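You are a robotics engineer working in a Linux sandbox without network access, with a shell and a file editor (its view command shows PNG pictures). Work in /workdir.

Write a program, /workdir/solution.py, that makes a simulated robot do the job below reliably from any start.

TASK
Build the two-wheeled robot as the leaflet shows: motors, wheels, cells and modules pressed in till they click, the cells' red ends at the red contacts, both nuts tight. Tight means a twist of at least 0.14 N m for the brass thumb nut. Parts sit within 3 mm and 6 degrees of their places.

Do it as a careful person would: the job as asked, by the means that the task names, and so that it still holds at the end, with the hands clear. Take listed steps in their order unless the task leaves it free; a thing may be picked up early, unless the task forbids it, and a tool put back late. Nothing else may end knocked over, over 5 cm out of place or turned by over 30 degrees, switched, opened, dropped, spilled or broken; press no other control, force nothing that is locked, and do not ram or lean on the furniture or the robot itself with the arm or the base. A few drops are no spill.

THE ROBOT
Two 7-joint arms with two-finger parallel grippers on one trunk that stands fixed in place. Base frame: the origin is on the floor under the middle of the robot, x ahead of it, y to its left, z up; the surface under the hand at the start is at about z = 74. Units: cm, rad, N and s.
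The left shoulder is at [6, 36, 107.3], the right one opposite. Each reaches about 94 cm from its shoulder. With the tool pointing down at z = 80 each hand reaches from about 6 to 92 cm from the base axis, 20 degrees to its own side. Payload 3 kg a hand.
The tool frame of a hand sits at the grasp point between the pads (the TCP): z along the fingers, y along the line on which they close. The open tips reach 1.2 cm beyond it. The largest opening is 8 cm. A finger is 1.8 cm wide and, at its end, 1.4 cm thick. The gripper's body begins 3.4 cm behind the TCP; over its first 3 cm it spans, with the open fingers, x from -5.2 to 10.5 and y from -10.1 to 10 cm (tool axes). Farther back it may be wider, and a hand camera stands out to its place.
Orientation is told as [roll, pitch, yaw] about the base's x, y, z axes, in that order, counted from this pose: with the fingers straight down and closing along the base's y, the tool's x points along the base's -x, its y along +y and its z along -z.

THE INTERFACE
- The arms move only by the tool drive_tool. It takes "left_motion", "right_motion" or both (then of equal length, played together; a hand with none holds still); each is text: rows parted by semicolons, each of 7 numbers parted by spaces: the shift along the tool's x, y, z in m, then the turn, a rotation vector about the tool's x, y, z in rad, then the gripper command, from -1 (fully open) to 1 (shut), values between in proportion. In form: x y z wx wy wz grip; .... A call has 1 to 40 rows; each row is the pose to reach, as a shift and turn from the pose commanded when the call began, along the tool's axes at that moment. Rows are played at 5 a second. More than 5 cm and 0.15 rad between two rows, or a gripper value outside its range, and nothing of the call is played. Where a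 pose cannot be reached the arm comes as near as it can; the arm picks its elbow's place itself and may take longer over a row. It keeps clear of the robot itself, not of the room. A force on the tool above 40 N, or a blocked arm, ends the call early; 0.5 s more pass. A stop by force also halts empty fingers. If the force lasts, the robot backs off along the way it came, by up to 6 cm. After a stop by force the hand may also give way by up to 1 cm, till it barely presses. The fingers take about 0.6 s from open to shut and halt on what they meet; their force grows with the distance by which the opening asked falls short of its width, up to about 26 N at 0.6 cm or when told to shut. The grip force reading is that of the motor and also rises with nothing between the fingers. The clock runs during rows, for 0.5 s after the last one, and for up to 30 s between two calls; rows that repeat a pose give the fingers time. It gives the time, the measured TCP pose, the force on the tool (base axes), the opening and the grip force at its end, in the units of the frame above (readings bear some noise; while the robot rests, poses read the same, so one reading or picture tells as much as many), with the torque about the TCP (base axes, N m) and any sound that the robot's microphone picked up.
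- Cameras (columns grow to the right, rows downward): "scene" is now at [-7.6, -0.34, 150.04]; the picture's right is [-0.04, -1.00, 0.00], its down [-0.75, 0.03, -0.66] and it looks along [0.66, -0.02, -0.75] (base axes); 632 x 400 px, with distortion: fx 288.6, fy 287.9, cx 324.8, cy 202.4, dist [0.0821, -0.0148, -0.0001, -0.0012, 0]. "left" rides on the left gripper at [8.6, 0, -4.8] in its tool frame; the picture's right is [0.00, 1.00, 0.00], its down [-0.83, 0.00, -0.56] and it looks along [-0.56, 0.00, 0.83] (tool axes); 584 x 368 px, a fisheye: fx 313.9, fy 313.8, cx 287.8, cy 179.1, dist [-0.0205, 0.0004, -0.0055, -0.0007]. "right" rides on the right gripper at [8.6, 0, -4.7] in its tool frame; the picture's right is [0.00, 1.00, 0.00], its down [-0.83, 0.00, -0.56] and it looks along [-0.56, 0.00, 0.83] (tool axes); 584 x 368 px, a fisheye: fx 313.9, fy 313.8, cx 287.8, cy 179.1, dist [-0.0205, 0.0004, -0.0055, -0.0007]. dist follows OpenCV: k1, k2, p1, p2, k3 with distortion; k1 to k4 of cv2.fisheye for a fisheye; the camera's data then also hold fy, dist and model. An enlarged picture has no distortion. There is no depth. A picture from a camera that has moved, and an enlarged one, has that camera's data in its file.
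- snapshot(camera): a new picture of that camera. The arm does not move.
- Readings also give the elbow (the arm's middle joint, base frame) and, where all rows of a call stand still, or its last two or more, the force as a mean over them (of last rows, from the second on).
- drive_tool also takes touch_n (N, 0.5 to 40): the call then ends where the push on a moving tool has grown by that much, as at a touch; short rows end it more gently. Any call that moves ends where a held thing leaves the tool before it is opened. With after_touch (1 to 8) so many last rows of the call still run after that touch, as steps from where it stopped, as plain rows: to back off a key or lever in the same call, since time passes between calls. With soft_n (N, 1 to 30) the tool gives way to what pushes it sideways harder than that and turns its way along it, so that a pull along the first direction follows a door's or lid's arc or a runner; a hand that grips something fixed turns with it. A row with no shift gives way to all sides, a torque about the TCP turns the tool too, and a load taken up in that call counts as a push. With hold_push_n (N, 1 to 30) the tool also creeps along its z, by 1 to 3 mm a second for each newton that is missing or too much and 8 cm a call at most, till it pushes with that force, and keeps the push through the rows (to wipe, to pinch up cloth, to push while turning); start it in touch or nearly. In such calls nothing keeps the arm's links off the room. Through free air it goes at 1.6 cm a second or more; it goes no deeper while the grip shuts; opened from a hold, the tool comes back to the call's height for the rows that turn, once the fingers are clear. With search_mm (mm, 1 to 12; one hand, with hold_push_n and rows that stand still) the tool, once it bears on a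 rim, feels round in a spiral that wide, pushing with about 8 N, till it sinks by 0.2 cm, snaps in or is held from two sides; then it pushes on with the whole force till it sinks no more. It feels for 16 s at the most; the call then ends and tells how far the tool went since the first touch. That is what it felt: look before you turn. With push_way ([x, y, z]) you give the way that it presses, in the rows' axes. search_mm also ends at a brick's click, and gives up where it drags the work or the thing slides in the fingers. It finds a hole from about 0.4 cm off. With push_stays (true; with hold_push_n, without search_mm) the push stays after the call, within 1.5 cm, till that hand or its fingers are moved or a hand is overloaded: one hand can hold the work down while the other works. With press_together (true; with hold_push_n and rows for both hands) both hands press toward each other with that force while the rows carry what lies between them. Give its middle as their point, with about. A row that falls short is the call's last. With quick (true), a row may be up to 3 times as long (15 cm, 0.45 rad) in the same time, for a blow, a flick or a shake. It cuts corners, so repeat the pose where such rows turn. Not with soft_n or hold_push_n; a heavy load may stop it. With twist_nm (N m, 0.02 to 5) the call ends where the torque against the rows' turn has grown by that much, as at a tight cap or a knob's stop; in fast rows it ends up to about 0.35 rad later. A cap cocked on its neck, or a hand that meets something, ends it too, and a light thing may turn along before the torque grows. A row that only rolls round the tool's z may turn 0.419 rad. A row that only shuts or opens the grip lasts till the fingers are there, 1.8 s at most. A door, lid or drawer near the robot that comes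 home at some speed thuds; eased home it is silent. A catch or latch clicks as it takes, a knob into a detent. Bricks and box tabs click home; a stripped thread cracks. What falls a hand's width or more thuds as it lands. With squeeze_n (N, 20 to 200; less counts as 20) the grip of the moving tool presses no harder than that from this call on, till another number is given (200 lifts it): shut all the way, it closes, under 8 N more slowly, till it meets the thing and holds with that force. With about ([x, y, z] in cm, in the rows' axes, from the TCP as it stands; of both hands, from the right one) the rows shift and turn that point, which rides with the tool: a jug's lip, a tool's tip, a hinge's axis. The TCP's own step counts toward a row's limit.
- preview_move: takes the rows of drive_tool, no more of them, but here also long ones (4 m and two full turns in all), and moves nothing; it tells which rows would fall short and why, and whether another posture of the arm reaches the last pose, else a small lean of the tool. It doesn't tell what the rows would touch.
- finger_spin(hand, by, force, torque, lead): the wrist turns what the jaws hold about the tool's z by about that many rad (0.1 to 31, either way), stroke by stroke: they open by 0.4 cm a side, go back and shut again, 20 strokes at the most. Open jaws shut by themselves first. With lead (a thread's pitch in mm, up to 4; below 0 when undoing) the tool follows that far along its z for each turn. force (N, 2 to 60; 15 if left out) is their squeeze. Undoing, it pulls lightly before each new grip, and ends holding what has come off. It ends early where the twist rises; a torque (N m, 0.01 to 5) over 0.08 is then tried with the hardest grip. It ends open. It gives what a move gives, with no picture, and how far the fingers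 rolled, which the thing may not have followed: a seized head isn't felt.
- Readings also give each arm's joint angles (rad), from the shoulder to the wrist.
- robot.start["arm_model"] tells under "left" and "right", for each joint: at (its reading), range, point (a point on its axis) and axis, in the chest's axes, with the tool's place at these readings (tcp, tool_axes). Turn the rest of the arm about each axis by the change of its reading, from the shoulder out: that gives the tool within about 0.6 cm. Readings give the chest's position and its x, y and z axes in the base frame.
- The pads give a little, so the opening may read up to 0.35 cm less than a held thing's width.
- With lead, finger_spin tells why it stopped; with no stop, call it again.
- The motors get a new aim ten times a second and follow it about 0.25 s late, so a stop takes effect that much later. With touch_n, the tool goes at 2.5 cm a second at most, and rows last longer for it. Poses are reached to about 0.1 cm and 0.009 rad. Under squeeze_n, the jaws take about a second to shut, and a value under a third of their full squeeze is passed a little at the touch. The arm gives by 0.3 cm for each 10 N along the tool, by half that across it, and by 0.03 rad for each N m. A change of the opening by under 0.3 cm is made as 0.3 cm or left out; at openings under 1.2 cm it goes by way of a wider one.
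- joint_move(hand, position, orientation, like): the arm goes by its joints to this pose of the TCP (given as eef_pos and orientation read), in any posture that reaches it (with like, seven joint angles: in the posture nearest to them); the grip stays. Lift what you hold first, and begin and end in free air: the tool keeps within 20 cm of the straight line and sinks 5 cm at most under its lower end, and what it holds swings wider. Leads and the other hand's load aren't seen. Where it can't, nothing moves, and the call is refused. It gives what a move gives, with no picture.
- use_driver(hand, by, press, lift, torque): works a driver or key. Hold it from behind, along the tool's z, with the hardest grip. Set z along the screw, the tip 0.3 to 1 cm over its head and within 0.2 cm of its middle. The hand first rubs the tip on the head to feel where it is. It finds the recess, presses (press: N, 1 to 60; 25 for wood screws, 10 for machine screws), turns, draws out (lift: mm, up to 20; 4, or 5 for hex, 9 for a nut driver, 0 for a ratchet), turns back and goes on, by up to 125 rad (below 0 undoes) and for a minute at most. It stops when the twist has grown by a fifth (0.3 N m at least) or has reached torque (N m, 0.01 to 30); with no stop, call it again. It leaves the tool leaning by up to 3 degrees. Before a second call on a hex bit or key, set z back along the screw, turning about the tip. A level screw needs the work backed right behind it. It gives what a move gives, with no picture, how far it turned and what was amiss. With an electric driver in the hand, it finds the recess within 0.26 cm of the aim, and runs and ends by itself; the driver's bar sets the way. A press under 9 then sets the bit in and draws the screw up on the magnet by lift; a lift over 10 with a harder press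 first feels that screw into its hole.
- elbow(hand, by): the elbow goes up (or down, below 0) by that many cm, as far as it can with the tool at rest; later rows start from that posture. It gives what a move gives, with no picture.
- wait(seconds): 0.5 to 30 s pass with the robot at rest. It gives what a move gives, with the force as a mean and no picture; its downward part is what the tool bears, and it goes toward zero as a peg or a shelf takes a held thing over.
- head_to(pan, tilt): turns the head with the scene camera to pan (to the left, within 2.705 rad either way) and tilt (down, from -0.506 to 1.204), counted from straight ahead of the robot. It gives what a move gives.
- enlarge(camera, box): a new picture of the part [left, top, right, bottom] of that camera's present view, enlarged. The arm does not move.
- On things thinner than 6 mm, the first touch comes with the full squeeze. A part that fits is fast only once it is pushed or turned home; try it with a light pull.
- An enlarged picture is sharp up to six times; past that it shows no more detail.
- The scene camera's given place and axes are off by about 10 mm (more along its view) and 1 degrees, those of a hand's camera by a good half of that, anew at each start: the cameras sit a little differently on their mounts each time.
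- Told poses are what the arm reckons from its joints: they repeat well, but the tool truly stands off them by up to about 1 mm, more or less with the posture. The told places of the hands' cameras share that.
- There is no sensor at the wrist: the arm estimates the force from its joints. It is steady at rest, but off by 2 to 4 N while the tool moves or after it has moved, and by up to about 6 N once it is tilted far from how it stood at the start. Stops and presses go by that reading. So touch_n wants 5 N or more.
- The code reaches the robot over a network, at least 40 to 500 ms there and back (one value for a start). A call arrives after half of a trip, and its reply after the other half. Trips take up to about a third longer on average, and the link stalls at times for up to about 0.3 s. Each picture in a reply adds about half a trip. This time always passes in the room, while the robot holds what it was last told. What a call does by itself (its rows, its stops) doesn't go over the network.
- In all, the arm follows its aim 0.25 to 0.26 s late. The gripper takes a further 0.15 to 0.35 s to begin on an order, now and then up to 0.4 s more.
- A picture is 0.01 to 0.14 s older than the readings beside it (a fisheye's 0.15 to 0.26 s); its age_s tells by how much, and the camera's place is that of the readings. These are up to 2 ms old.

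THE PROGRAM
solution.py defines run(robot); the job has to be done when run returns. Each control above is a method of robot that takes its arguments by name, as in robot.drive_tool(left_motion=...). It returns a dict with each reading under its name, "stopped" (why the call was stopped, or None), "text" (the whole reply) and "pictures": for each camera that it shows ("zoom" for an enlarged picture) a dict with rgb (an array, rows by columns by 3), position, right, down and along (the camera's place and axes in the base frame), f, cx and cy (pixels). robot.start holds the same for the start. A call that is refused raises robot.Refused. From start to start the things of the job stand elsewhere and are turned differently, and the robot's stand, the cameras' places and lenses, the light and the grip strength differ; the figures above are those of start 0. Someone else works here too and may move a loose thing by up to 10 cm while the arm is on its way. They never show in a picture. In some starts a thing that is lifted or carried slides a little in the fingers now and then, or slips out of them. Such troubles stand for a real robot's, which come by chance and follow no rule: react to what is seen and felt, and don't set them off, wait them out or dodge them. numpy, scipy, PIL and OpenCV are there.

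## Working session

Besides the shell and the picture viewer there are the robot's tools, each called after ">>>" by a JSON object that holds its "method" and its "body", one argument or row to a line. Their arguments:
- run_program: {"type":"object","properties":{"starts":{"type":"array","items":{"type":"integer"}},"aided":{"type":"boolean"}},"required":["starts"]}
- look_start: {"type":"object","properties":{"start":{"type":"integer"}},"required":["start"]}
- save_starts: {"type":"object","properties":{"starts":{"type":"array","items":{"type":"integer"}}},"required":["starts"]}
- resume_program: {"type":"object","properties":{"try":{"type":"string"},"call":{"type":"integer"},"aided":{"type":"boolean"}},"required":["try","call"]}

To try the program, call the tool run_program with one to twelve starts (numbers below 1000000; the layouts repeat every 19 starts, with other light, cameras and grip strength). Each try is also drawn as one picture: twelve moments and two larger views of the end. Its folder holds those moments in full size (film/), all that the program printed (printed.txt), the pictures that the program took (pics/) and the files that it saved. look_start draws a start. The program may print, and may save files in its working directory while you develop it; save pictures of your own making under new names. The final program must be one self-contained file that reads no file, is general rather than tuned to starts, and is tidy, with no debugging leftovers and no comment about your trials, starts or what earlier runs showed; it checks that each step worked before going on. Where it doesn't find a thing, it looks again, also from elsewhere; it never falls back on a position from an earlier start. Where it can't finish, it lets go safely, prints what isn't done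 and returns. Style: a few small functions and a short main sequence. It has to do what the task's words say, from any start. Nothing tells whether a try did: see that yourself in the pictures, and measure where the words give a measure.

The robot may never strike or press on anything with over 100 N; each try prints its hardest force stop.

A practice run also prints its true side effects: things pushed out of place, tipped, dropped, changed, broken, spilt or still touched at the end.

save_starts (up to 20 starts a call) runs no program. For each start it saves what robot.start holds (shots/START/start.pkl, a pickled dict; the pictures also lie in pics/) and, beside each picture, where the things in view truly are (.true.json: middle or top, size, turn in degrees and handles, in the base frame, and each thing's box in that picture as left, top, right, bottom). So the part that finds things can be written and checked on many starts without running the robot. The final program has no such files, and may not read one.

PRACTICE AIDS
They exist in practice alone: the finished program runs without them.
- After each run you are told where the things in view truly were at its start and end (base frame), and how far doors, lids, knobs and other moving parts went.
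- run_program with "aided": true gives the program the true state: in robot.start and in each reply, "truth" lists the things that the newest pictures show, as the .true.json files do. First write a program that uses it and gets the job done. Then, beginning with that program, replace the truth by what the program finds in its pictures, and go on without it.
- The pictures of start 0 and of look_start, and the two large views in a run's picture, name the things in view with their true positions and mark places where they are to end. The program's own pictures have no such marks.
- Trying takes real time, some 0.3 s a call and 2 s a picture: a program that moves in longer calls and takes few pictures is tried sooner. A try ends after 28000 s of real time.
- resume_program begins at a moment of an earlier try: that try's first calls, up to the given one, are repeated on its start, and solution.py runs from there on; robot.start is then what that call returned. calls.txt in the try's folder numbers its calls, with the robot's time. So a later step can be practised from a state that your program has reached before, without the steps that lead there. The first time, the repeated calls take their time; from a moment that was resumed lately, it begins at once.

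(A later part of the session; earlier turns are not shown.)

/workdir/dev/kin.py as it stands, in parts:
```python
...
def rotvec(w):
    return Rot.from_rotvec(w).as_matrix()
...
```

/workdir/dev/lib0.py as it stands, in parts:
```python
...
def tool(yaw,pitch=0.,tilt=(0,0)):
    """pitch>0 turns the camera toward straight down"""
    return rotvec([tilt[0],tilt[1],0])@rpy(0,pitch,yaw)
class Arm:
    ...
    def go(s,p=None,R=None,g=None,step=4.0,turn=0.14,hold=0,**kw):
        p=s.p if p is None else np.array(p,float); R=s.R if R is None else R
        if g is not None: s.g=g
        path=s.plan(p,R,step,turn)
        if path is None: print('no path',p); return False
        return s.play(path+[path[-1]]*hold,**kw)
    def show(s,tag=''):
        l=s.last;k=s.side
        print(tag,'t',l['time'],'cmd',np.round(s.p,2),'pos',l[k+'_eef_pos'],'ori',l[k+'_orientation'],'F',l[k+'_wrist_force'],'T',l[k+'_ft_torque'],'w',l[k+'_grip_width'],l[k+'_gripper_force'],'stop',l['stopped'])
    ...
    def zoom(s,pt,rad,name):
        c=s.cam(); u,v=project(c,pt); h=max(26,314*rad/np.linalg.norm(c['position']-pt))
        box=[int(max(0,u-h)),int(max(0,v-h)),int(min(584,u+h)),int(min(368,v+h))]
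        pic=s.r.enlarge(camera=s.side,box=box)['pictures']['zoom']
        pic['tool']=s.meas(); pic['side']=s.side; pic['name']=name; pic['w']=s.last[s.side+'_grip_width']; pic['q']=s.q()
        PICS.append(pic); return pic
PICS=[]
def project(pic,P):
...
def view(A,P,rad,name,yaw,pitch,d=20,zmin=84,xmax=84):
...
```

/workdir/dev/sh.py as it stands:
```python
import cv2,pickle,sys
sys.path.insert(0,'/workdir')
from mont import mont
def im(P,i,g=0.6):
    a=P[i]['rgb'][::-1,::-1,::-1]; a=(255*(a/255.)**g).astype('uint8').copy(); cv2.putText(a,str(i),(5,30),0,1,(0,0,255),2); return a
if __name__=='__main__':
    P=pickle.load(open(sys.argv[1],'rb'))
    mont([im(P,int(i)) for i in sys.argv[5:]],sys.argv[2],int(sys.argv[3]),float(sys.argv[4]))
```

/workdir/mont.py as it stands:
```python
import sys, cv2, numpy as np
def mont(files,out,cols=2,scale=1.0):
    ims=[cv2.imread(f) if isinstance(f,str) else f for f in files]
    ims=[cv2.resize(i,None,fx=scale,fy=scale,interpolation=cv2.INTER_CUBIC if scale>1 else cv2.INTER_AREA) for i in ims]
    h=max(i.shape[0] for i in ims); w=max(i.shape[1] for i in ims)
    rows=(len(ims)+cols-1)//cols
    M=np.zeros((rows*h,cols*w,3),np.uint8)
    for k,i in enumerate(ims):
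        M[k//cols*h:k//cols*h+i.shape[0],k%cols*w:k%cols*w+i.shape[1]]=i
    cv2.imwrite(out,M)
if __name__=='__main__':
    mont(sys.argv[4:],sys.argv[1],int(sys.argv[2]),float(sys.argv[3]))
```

View /workdir/v/a.png

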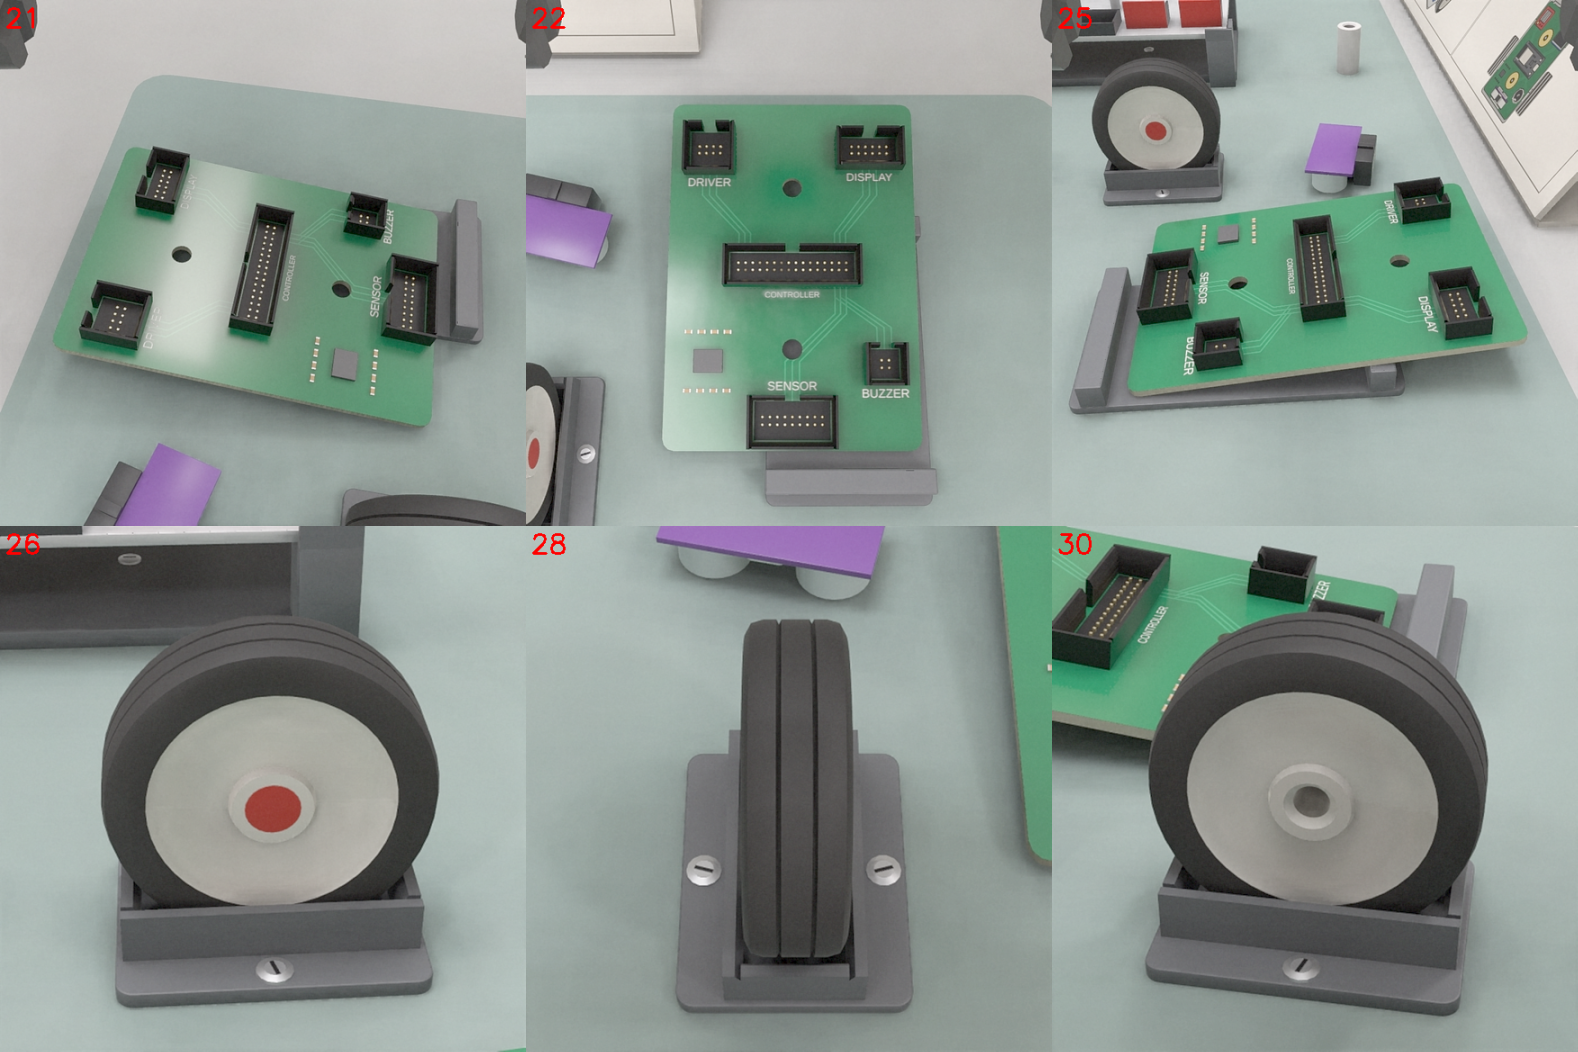

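View /workdir/v/b.png

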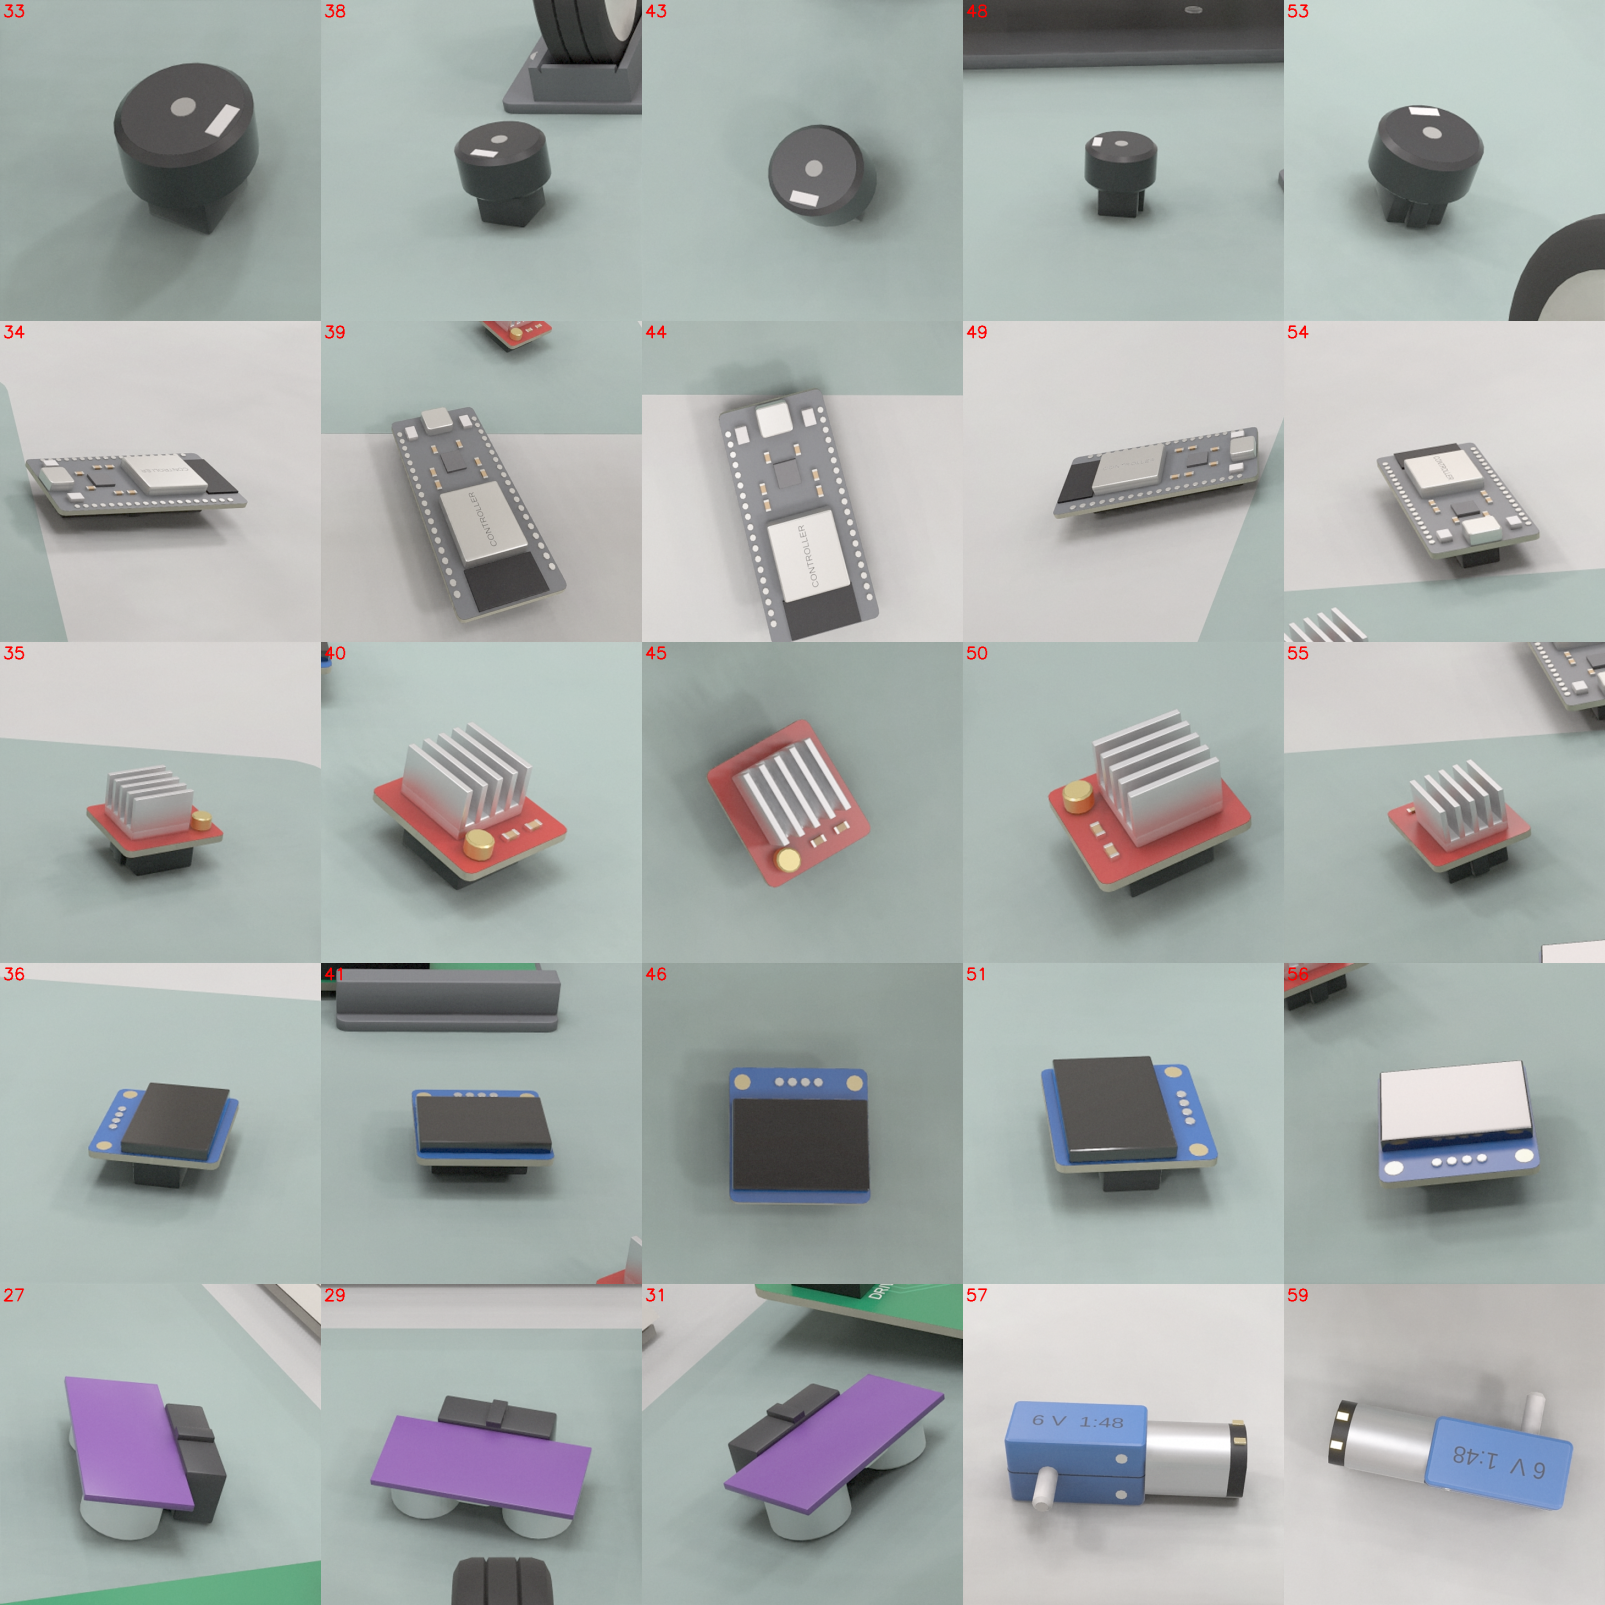

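```bash
cd /workdir; cat > dev/tri.py <<'E'
import numpy as np,pickle
from scipy.optimize import least_squares
from kin import *
np.set_printoptions(precision=2,suppress=True,linewidth=200)
P=pickle.load(open('cap1.pkl','rb'))
def cam(p,x):
    A=np.array([p['right'],p['down'],p['along']]).T
    return p['position']+A@x[:3],A@rotvec(x[3:6])
def px(u,v,s=0.9): return np.array([583.5-u/s,583.5-v/s])
off={0:(0,0),4:(526,0),5:(1052,0),9:(0,526),10:(526,526),11:(1052,526),21:(0,0),22:(526,0),25:(1052,0),26:(0,526),28:(526,526),30:(1052,526)}
pts={'yel':{0:(181,472),5:(1149,420),9:(81,764),11:(1185,732)},'blu':{0:(346,472),5:(1486,420),9:(53,865),11:(1131,926)},
'studF':{0:(264,427),5:(1318,223),9:(97,740),11:(1213,680)},'studR':{0:(263,270),4:(793,302),5:(1316,52),9:(239,736),11:(1485,671)},
'padL1':{0:(177,294),4:(591,462),5:(1170,168)},'padL2':{0:(199,294),4:(642,462),5:(1207,168)},'padR1':{0:(327,294),4:(941,462),5:(1423,168),9:(243,846),11:(1495,890),10:(537,913)},'padR2':{0:(349,294),4:(993,462),5:(1460,168)},
'spacer':{0:(318,40),4:(894,142),25:(1349,26)},
'bayR_front_out_bot':{0:(374,438),5:(1533,363),9:(82,884),11:(1184,963)},'bayR_front_out_top':{5:(1534,346),9:(79,870),11:(1179,939)},
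'bayR_rear_out_top':{0:(366,276),4:(1027,414),5:(1484,133),9:(263,863),11:(1533,926),10:(575,944)},
'bayR_rear_in_top':{0:(315,276),4:(905,414),5:(1396,133),9:(255,823),11:(1526,845)},
'bayR_front_in_bot':{5:(1421,363)},
'red1_front_top':{9:(272,828),10:(591,878),4:(976,366),0:(345,262)},'red1_rear_top':{9:(331,826),10:(710,873),4:(962,300),0:(343,211)},'red1_front_bot':{10:(594,935),4:(974,411),9:(274,857)},
'red2_front_top':{9:(346,825),10:(740,872),4:(958,280)},'red2_rear_top':{9:(408,823),10:(863,866),4:(947,223),0:(340,149)},
'sideR1f_bot':{4:(893,424),0:(306,268),5:(1389,139)},'sideR1f_top':{4:(891,384),5:(1387,112),10:(586,846)},
'sideR1r_bot':{4:(887,362),0:(306,222),5:(1382,108),10:(686,862)},'sideR1r_top':{4:(885,316),5:(1380,77),10:(696,842)},
'sideR2r_top':{4:(876,239),0:(305,153),10:(842,835)},
'hole1':{21:(182,254),22:(792,188),25:(1399,261)},'hole2':{21:(341,289),22:(792,349),25:(1238,283)},'chip':{21:(345,364),22:(708,361),25:(1228,234)},
'hub':{26:(273,808)},'screwL':{28:(703,870),30:(1301,968)},'screwR':{28:(884,870),26:(275,969),22:(586,454),25:(1162,193)},
}
pts={k:v for k,v in pts.items() if len(v)>1}
names=list(pts)
def res(x):
    r=[]
    for j,n in enumerate(names):
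        X=x[6+3*j:9+3*j]
        for i,(u,v) in pts[n].items():
            o,A=cam(P[i],x); c=A.T@(X-o); p=P[i]
            r+=list(p['f']*c[:2]/c[2]+[p['cx'],p['cy']]-px(u-off[i][0],v-off[i][1]))
    return np.r_[r,x[:3]/0.5,x[3:6]/0.01]
x=np.r_[np.zeros(6),np.tile([70,0,77.],len(names))]
s=least_squares(res,x,loss='soft_l1',f_scale=1.5); x=s.x
print(x[:3],np.degrees(x[3:6]),np.median(abs(s.fun)))
np.save('cal0.npy',x[:6])
for j,n in enumerate(names): print(n,x[6+3*j:9+3*j], x[6+3*j:9+3*j]-[68.5,4,74])
E
cd dev; python3 tri.py
```

```text
[ 0.32  0.22 -0.84] [-0.25 -0.48 -0.08] 0.4570061116544224
yel [59.83  7.43 77.07] [-8.67  3.43  3.07]
blu [59.85  0.62 77.04] [-8.65 -3.38  3.04]
studF [61.68  4.04 80.81] [-6.82  0.04  6.81]
studR [67.49  4.01 80.82] [-1.01  0.01  6.82]
padL1 [67.47  7.89 77.11] [-1.03  3.89  3.11]
padL2 [67.46  6.91 77.11] [-1.04  2.91  3.11]
padR1 [67.48  1.1  77.08] [-1.02 -2.9   3.08]
padR2 [67.44  0.11 77.12] [-1.06 -3.89  3.12]
spacer [81.49  0.96 76.78] [12.99 -3.04  2.78]
bayR_front_out_bot [61.17 -0.58 77.14] [-7.33 -4.58  3.14]
bayR_front_out_top [61.16 -0.49 77.75] [-7.34 -4.49  3.75]
bayR_rear_out_top [68.14 -0.57 77.76] [-0.36 -4.57  3.76]
bayR_rear_in_top [68.17  1.79 77.73] [-0.33 -2.21  3.73]
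red1_front_top [68.54  0.45 78.62] [ 0.04 -3.55  4.62]
red1_rear_top [70.9   0.44 78.59] [ 2.4  -3.56  4.59]
red1_front_bot [68.66  0.31 77.22] [ 0.16 -3.69  3.22]
red2_front_top [71.51  0.44 78.63] [ 3.01 -3.56  4.63]
red2_rear_top [73.99  0.42 78.6 ] [ 5.49 -3.58  4.6 ]
sideR1f_bot [68.69  1.95 77.06] [ 0.19 -2.05  3.06]
sideR1f_top [68.62  2.04 78.1 ] [ 0.12 -1.96  4.1 ]
sideR1r_bot [70.79  1.97 77.05] [ 2.29 -2.03  3.05]
sideR1r_top [70.95  2.02 78.04] [ 2.45 -1.98  4.04]
sideR2r_top [74.1   1.99 78.07] [ 5.6  -2.01  4.07]
hole1 [ 80.73 -19.61  75.61] [ 12.23 -23.61   1.61]
hole2 [ 75.   -19.57  74.91] [  6.5  -23.57   0.91]
chip [ 74.59 -16.68  74.95] [  6.09 -20.68   0.95]
screwL [71.6  -9.36 74.3 ] [  3.1  -13.36   0.3 ]
screwR [ 71.57 -12.59  74.33] [  3.07 -16.59   0.33]
```

```bash
cd /workdir; cat > dev/t.py <<'E'
def run(robot):
    R=Arm(robot,'right'); L=Arm(robot,'left')
    R.go([45,-45,110])
    C=[66.5,4,77.5]
    for yaw,pitch in [(0,0.2),(-1.5,-0.3),(-2.3,0),(0.9,-0.2)]:
        view(L,C,9.5,'chassis',yaw,pitch,d=24,zmin=85)
    for yaw,pitch in [(0,-0.45),(-1.5,-0.4),(-3,-0.3),(0,0.4),(1.4,-0.4)]:
        if view(L,[53,20,75],11,'group',yaw,pitch,d=20,zmin=82) is None: continue
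        for P,r,n in [([56.1,17.9,75.1],4,'yellow'),([46.4,24.1,74.9],4,'cell'),([52,11.6,75.4],2,'spacer'),([60,28.5,75],6,'tray')]:
            u,v=project(L.cam(),P)
            if 30<u<550 and 20<v<340: L.zoom(np.array(P),r,n)
    for yaw,pitch in [(1.0,-0.5),(0,-0.5),(-0.3,0.2)]:
        view(L,[75.6,25.7,74.8],2,'nut',yaw,pitch,d=18,zmin=83)
    # the fingers, from their own camera and from the other hand
    L.go([50,20,100],tool(0)); L.go([45,8,88],tool(0),hold=2)
    for g in (-1,0,1):
        L.go(g=g,hold=4); L.show('g')
        L.zoom(L.p,5.5 if g<0 else 3.5,'own')
    R.go([45,-30,100],tool(1.57,-0.9)); R.go([45,-14,91],tool(1.57,-0.95),hold=2); R.show()
    R.zoom(L.p+[-2,0,5],12,'hand')
    L.go(R=tool(-1.57),g=0,hold=3); L.show(); R.zoom(L.p+[0,0,5],12,'hand'); R.zoom(L.p+[0,0,1.5],4.5,'hand')
    # small steps
    for k in range(12):
        L.go(L.p+[0.03*(1 if k<6 else -1),0.03*(1 if k<6 else -1),0],hold=1); L.show('step')
    L.go([35,45,110],tool(0)); R.go([35,-30,105],tool(0)); R.go([35,-45,110])
    robot.head_to(pan=0,tilt=0.85)
    for b in ([180,130,450,300],[210,140,320,210],[220,50,400,170]):
        PICS.append(robot.enlarge(camera='scene',box=b)['pictures']['zoom']); PICS[-1].update(name='scene',side='scene')
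    robot.snapshot(camera='scene')
    pickle.dump(PICS,open('pics.pkl','wb'))
E
cat dev/lib0.py dev/t.py > solution.py
```

```text
(no output)
```

>>> {"method": "run_program", "body": {
  "starts": [0],
  "aided": true
}}

```text
start 0: the program ran to its end; ended at 108 s after 89 calls; force stops 0; side effects: none; picture: runs/006_start0/film.png
truly, at the start (base frame, cm): tall spacer middle [81.4, 1.0, 75.4], turned 143.0 degrees; tall spacer middle [52.0, 11.6, 75.4], turned -16.0 degrees; carrier deck middle [77.7, -19.6, 75.5], turned -90.0 degrees; yellow drive motor middle [56.1, 17.9, 75.1], turned -102.0 degrees; drive wheel middle [71.5, 19.0, 77.0], turned 90.0 degrees; blue drive motor middle [47.5, -0.9, 75.1], turned -11.0 degrees; drive wheel middle [71.5, -11.0, 77.0], turned 90.0 degrees; long battery cell middle [46.4, 24.1, 74.9], turned -146.0 degrees; long battery cell middle [78.1, 35.3, 74.9], turned 161.0 degrees; brass thumb nut middle [75.6, 25.7, 74.8], turned -127.0 degrees; brass thumb nut middle [84.7, 35.8, 74.8], turned 134.0 degrees; buzzer module middle [64.5, -10.5, 74.9], turned -103.0 degrees; main controller module middle [50.8, -21.5, 74.6], turned 14.0 degrees; motor driver module middle [58.3, -24.6, 75.0], turned -61.0 degrees; screen module middle [63.9, -21.7, 74.6], turned -90.0 degrees; distance sensor middle [79.7, -10.7, 74.8], turned -103.0 degrees
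truly, at the end (base frame, cm): tall spacer middle [81.4, 1.0, 75.4], turned 143.0 degrees; tall spacer middle [52.0, 11.6, 75.4], turned -16.0 degrees; carrier deck middle [77.7, -19.6, 75.5], turned -90.0 degrees; yellow drive motor middle [56.1, 17.9, 75.1], turned -102.0 degrees; drive wheel middle [71.5, 19.0, 77.0], turned 90.0 degrees; blue drive motor middle [47.5, -0.9, 75.1], turned -11.0 degrees; drive wheel middle [71.5, -11.0, 77.0], turned 90.0 degrees; long battery cell middle [46.4, 24.1, 74.9], turned -146.0 degrees; long battery cell middle [78.1, 35.3, 74.9], turned 161.0 degrees; brass thumb nut middle [75.6, 25.7, 74.8], turned -127.0 degrees; brass thumb nut middle [84.7, 35.8, 74.8], turned 134.0 degrees; buzzer module middle [64.5, -10.5, 74.9], turned -103.0 degrees; main controller module middle [50.8, -21.5, 74.6], turned 14.0 degrees; motor driver module middle [58.3, -24.6, 75.0], turned -61.0 degrees; screen module middle [63.9, -21.7, 74.6], turned -90.0 degrees; distance sensor middle [79.7, -10.7, 74.8], turned -103.0 degrees
cmd [45.  8. 88.] pos [45.02, 7.97, 87.98] ori [0.0, -0.002, -0.002] F [0.0, -2.3, -0.2] T [0.18, 0.12, -0.04] w 8.01 0.0 stop None
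g t 75.0 cmd [45.  8. 88.] pos [45.02, 7.97, 87.98] ori [0.0, -0.002, -0.002] F [0.0, -2.3, -0.2] T [0.19, 0.12, -0.04] w 4.0 0.0 stop None
g t 77.1 cmd [45.  8. 88.] pos [45.02, 7.97, 87.98] ori [0.0, -0.002, -0.002] F [0.1, -2.4, -0.2] T [0.19, 0.12, -0.04] w 0.0 19.9 stop None
 t 82.5 cmd [ 45. -14.  91.] pos [44.97, -14.07, 90.93] ori [0.002, -0.946, 1.571] F [1.0, 4.1, 2.0] T [-0.46, 0.0, -0.02] w 8.01 0.1 stop None
 t 86.3 cmd [45.  8. 88.] pos [45.01, 7.93, 88.05] ori [-0.002, -0.002, -1.57] F [0.8, -1.4, 0.9] T [0.15, 0.03, -0.14] w 4.0 0.1 stop None
step t 87.5 cmd [45.03  8.03 88.  ] pos [45.01, 7.93, 88.05] ori [-0.002, -0.002, -1.57] F [0.7, -1.3, 0.9] T [0.14, 0.02, -0.14] w 4.0 0.1 stop None
step t 88.5 cmd [45.06  8.06 88.  ] pos [45.05, 8.04, 88.07] ori [-0.002, -0.002, -1.57] F [0.8, -2.3, 0.7] T [0.25, 0.04, -0.1] w 4.0 0.0 stop None
step t 89.5 cmd [45.09  8.09 88.  ] pos [45.12, 8.04, 88.05] ori [-0.002, -0.002, -1.57] F [-0.4, -2.0, 0.8] T [0.18, -0.08, 0.03] w 4.0 0.0 stop None
step t 90.5 cmd [45.12  8.12 88.  ] pos [45.12, 8.04, 88.06] ori [-0.002, -0.002, -1.57] F [-0.2, -2.1, 0.8] T [0.19, -0.06, 0.03] w 4.0 0.0 stop None
step t 91.5 cmd [45.15  8.15 88.  ] pos [45.14, 8.13, 88.06] ori [-0.002, -0.002, -1.57] F [-0.1, -2.7, 0.9] T [0.19, -0.03, 0.05] w 4.0 0.1 stop None
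step t 92.5 cmd [45.18  8.18 88.  ] pos [45.22, 8.12, 88.04] ori [-0.002, -0.002, -1.57] F [0.2, -2.4, 0.7] T [0.15, -0.03, -0.02] w 4.0 0.1 stop None
step t 93.5 cmd [45.15  8.15 88.  ] pos [45.18, 8.12, 88.07] ori [-0.002, -0.002, -1.57] F [0.4, -1.1, 0.5] T [0.1, -0.06, -0.02] w 4.0 0.2 stop None
step t 94.5 cmd [45.12  8.12 88.  ] pos [45.17, 8.11, 88.07] ori [-0.002, -0.002, -1.57] F [0.1, -1.1, 0.3] T [0.1, -0.08, -0.03] w 4.0 0.1 stop None
step t 95.5 cmd [45.09  8.09 88.  ] pos [45.15, 8.02, 88.06] ori [-0.002, -0.002, -1.57] F [-0.1, -1.1, -0.2] T [0.1, -0.07, 0.01] w 4.0 0.0 stop None
step t 96.5 cmd [45.06  8.06 88.  ] pos [45.06, 8.04, 88.05] ori [-0.002, -0.002, -1.57] F [0.7, -1.5, -0.1] T [0.18, -0.02, -0.02] w 4.0 0.1 stop None
step t 97.5 cmd [45.03  8.03 88.  ] pos [45.06, 8.04, 88.05] ori [-0.002, -0.002, -1.57] F [0.8, -1.7, -0.2] T [0.21, -0.01, -0.02] w 4.0 0.0 stop None
step t 98.5 cmd [45.  8. 88.] pos [45.05, 7.93, 88.05] ori [-0.002, -0.002, -1.57] F [0.7, -1.1, -0.3] T [0.15, 0.04, -0.06] w 4.0 0.1 stop None
```

```bash
cd /workdir; cp runs/006_start0/pics.pkl dev/cap2.pkl; head -3 runs/006_start0/printed.txt | cut -c1-200; python3 - <<'E'
import cv2,pickle
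P=pickle.load(open('dev/cap2.pkl','rb'))
print([(i,p['name'][:8]) for i,p in enumerate(P)])
E
n=$(python3 -c "import pickle;print(len(pickle.load(open('dev/cap2.pkl','rb'))))"); python3 dev/sh.py dev/cap2.pkl v/a.png 3 0.9 $((n-9)) $((n-7)) $((n-12)) $((n-6)) $((n-5)) $((n-4))
```

```text
no path nut 1.0 -0.5
no path [58.37517091 19.38671731 92.        ]
g t 72.5 cmd [45.  8. 88.] pos [45.02, 7.97, 87.98] ori [0.0, -0.002, -0.002] F [0.0, -2.3, -0.2] T [0.18, 0.12, -0.04] w 8.01 0.0 stop None
[(0, 'chassis'), (1, 'chassis'), (2, 'chassis'), (3, 'chassis'), (4, 'group'), (5, 'yellow'), (6, 'cell'), (7, 'spacer'), (8, 'tray'), (9, 'group'), (10, 'yellow'), (11, 'cell'), (12, 'spacer'), (13, 'tray'), (14, 'group'), (15, 'yellow'), (16, 'cell'), (17, 'spacer'), (18, 'tray'), (19, 'group'), (20, 'yellow'), (21, 'cell'), (22, 'spacer'), (23, 'tray'), (24, 'group'), (25, 'yellow'), (26, 'cell'), (27, 'spacer'), (28, 'tray'), (29, 'nut'), (30, 'nut'), (31, 'own'), (32, 'own'), (33, 'own'), (34, 'hand'), (35, 'hand'), (36, 'hand'), (37, 'scene'), (38, 'scene'), (39, 'scene')]
```

View /workdir/v/a.png

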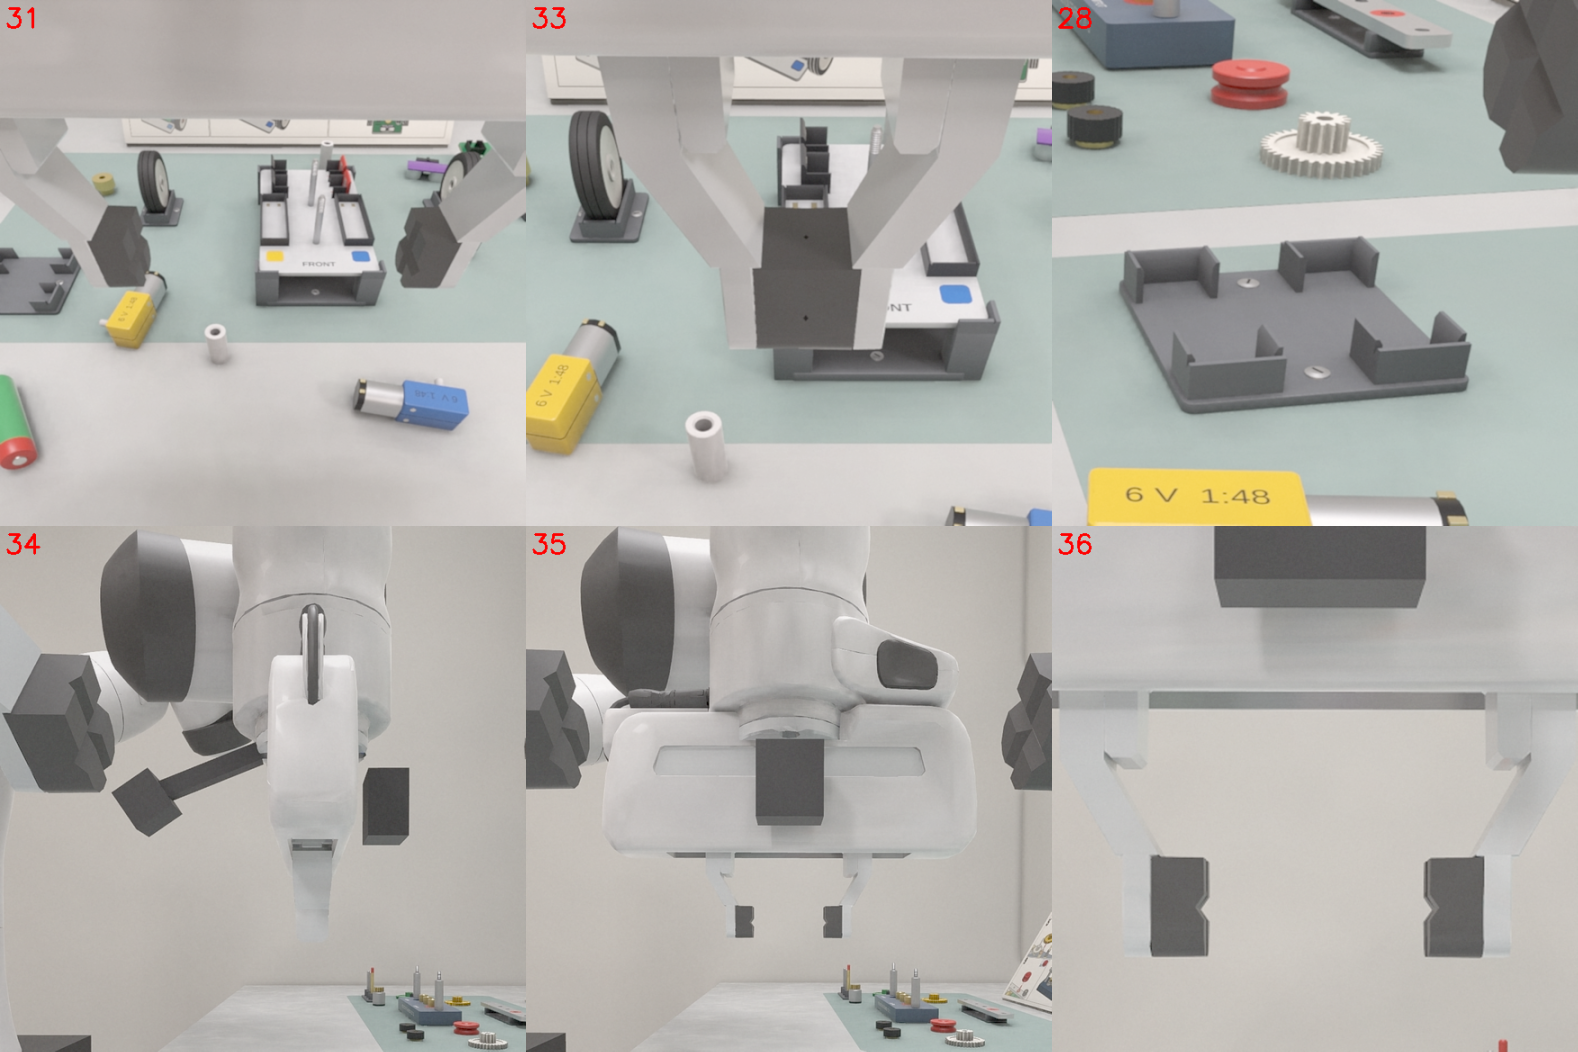

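```bash
cd /workdir; python3 dev/sh.py dev/cap2.pkl v/a.png 4 0.65 29 30 7 22 6 11 5 15
```

```text
(no output)
```

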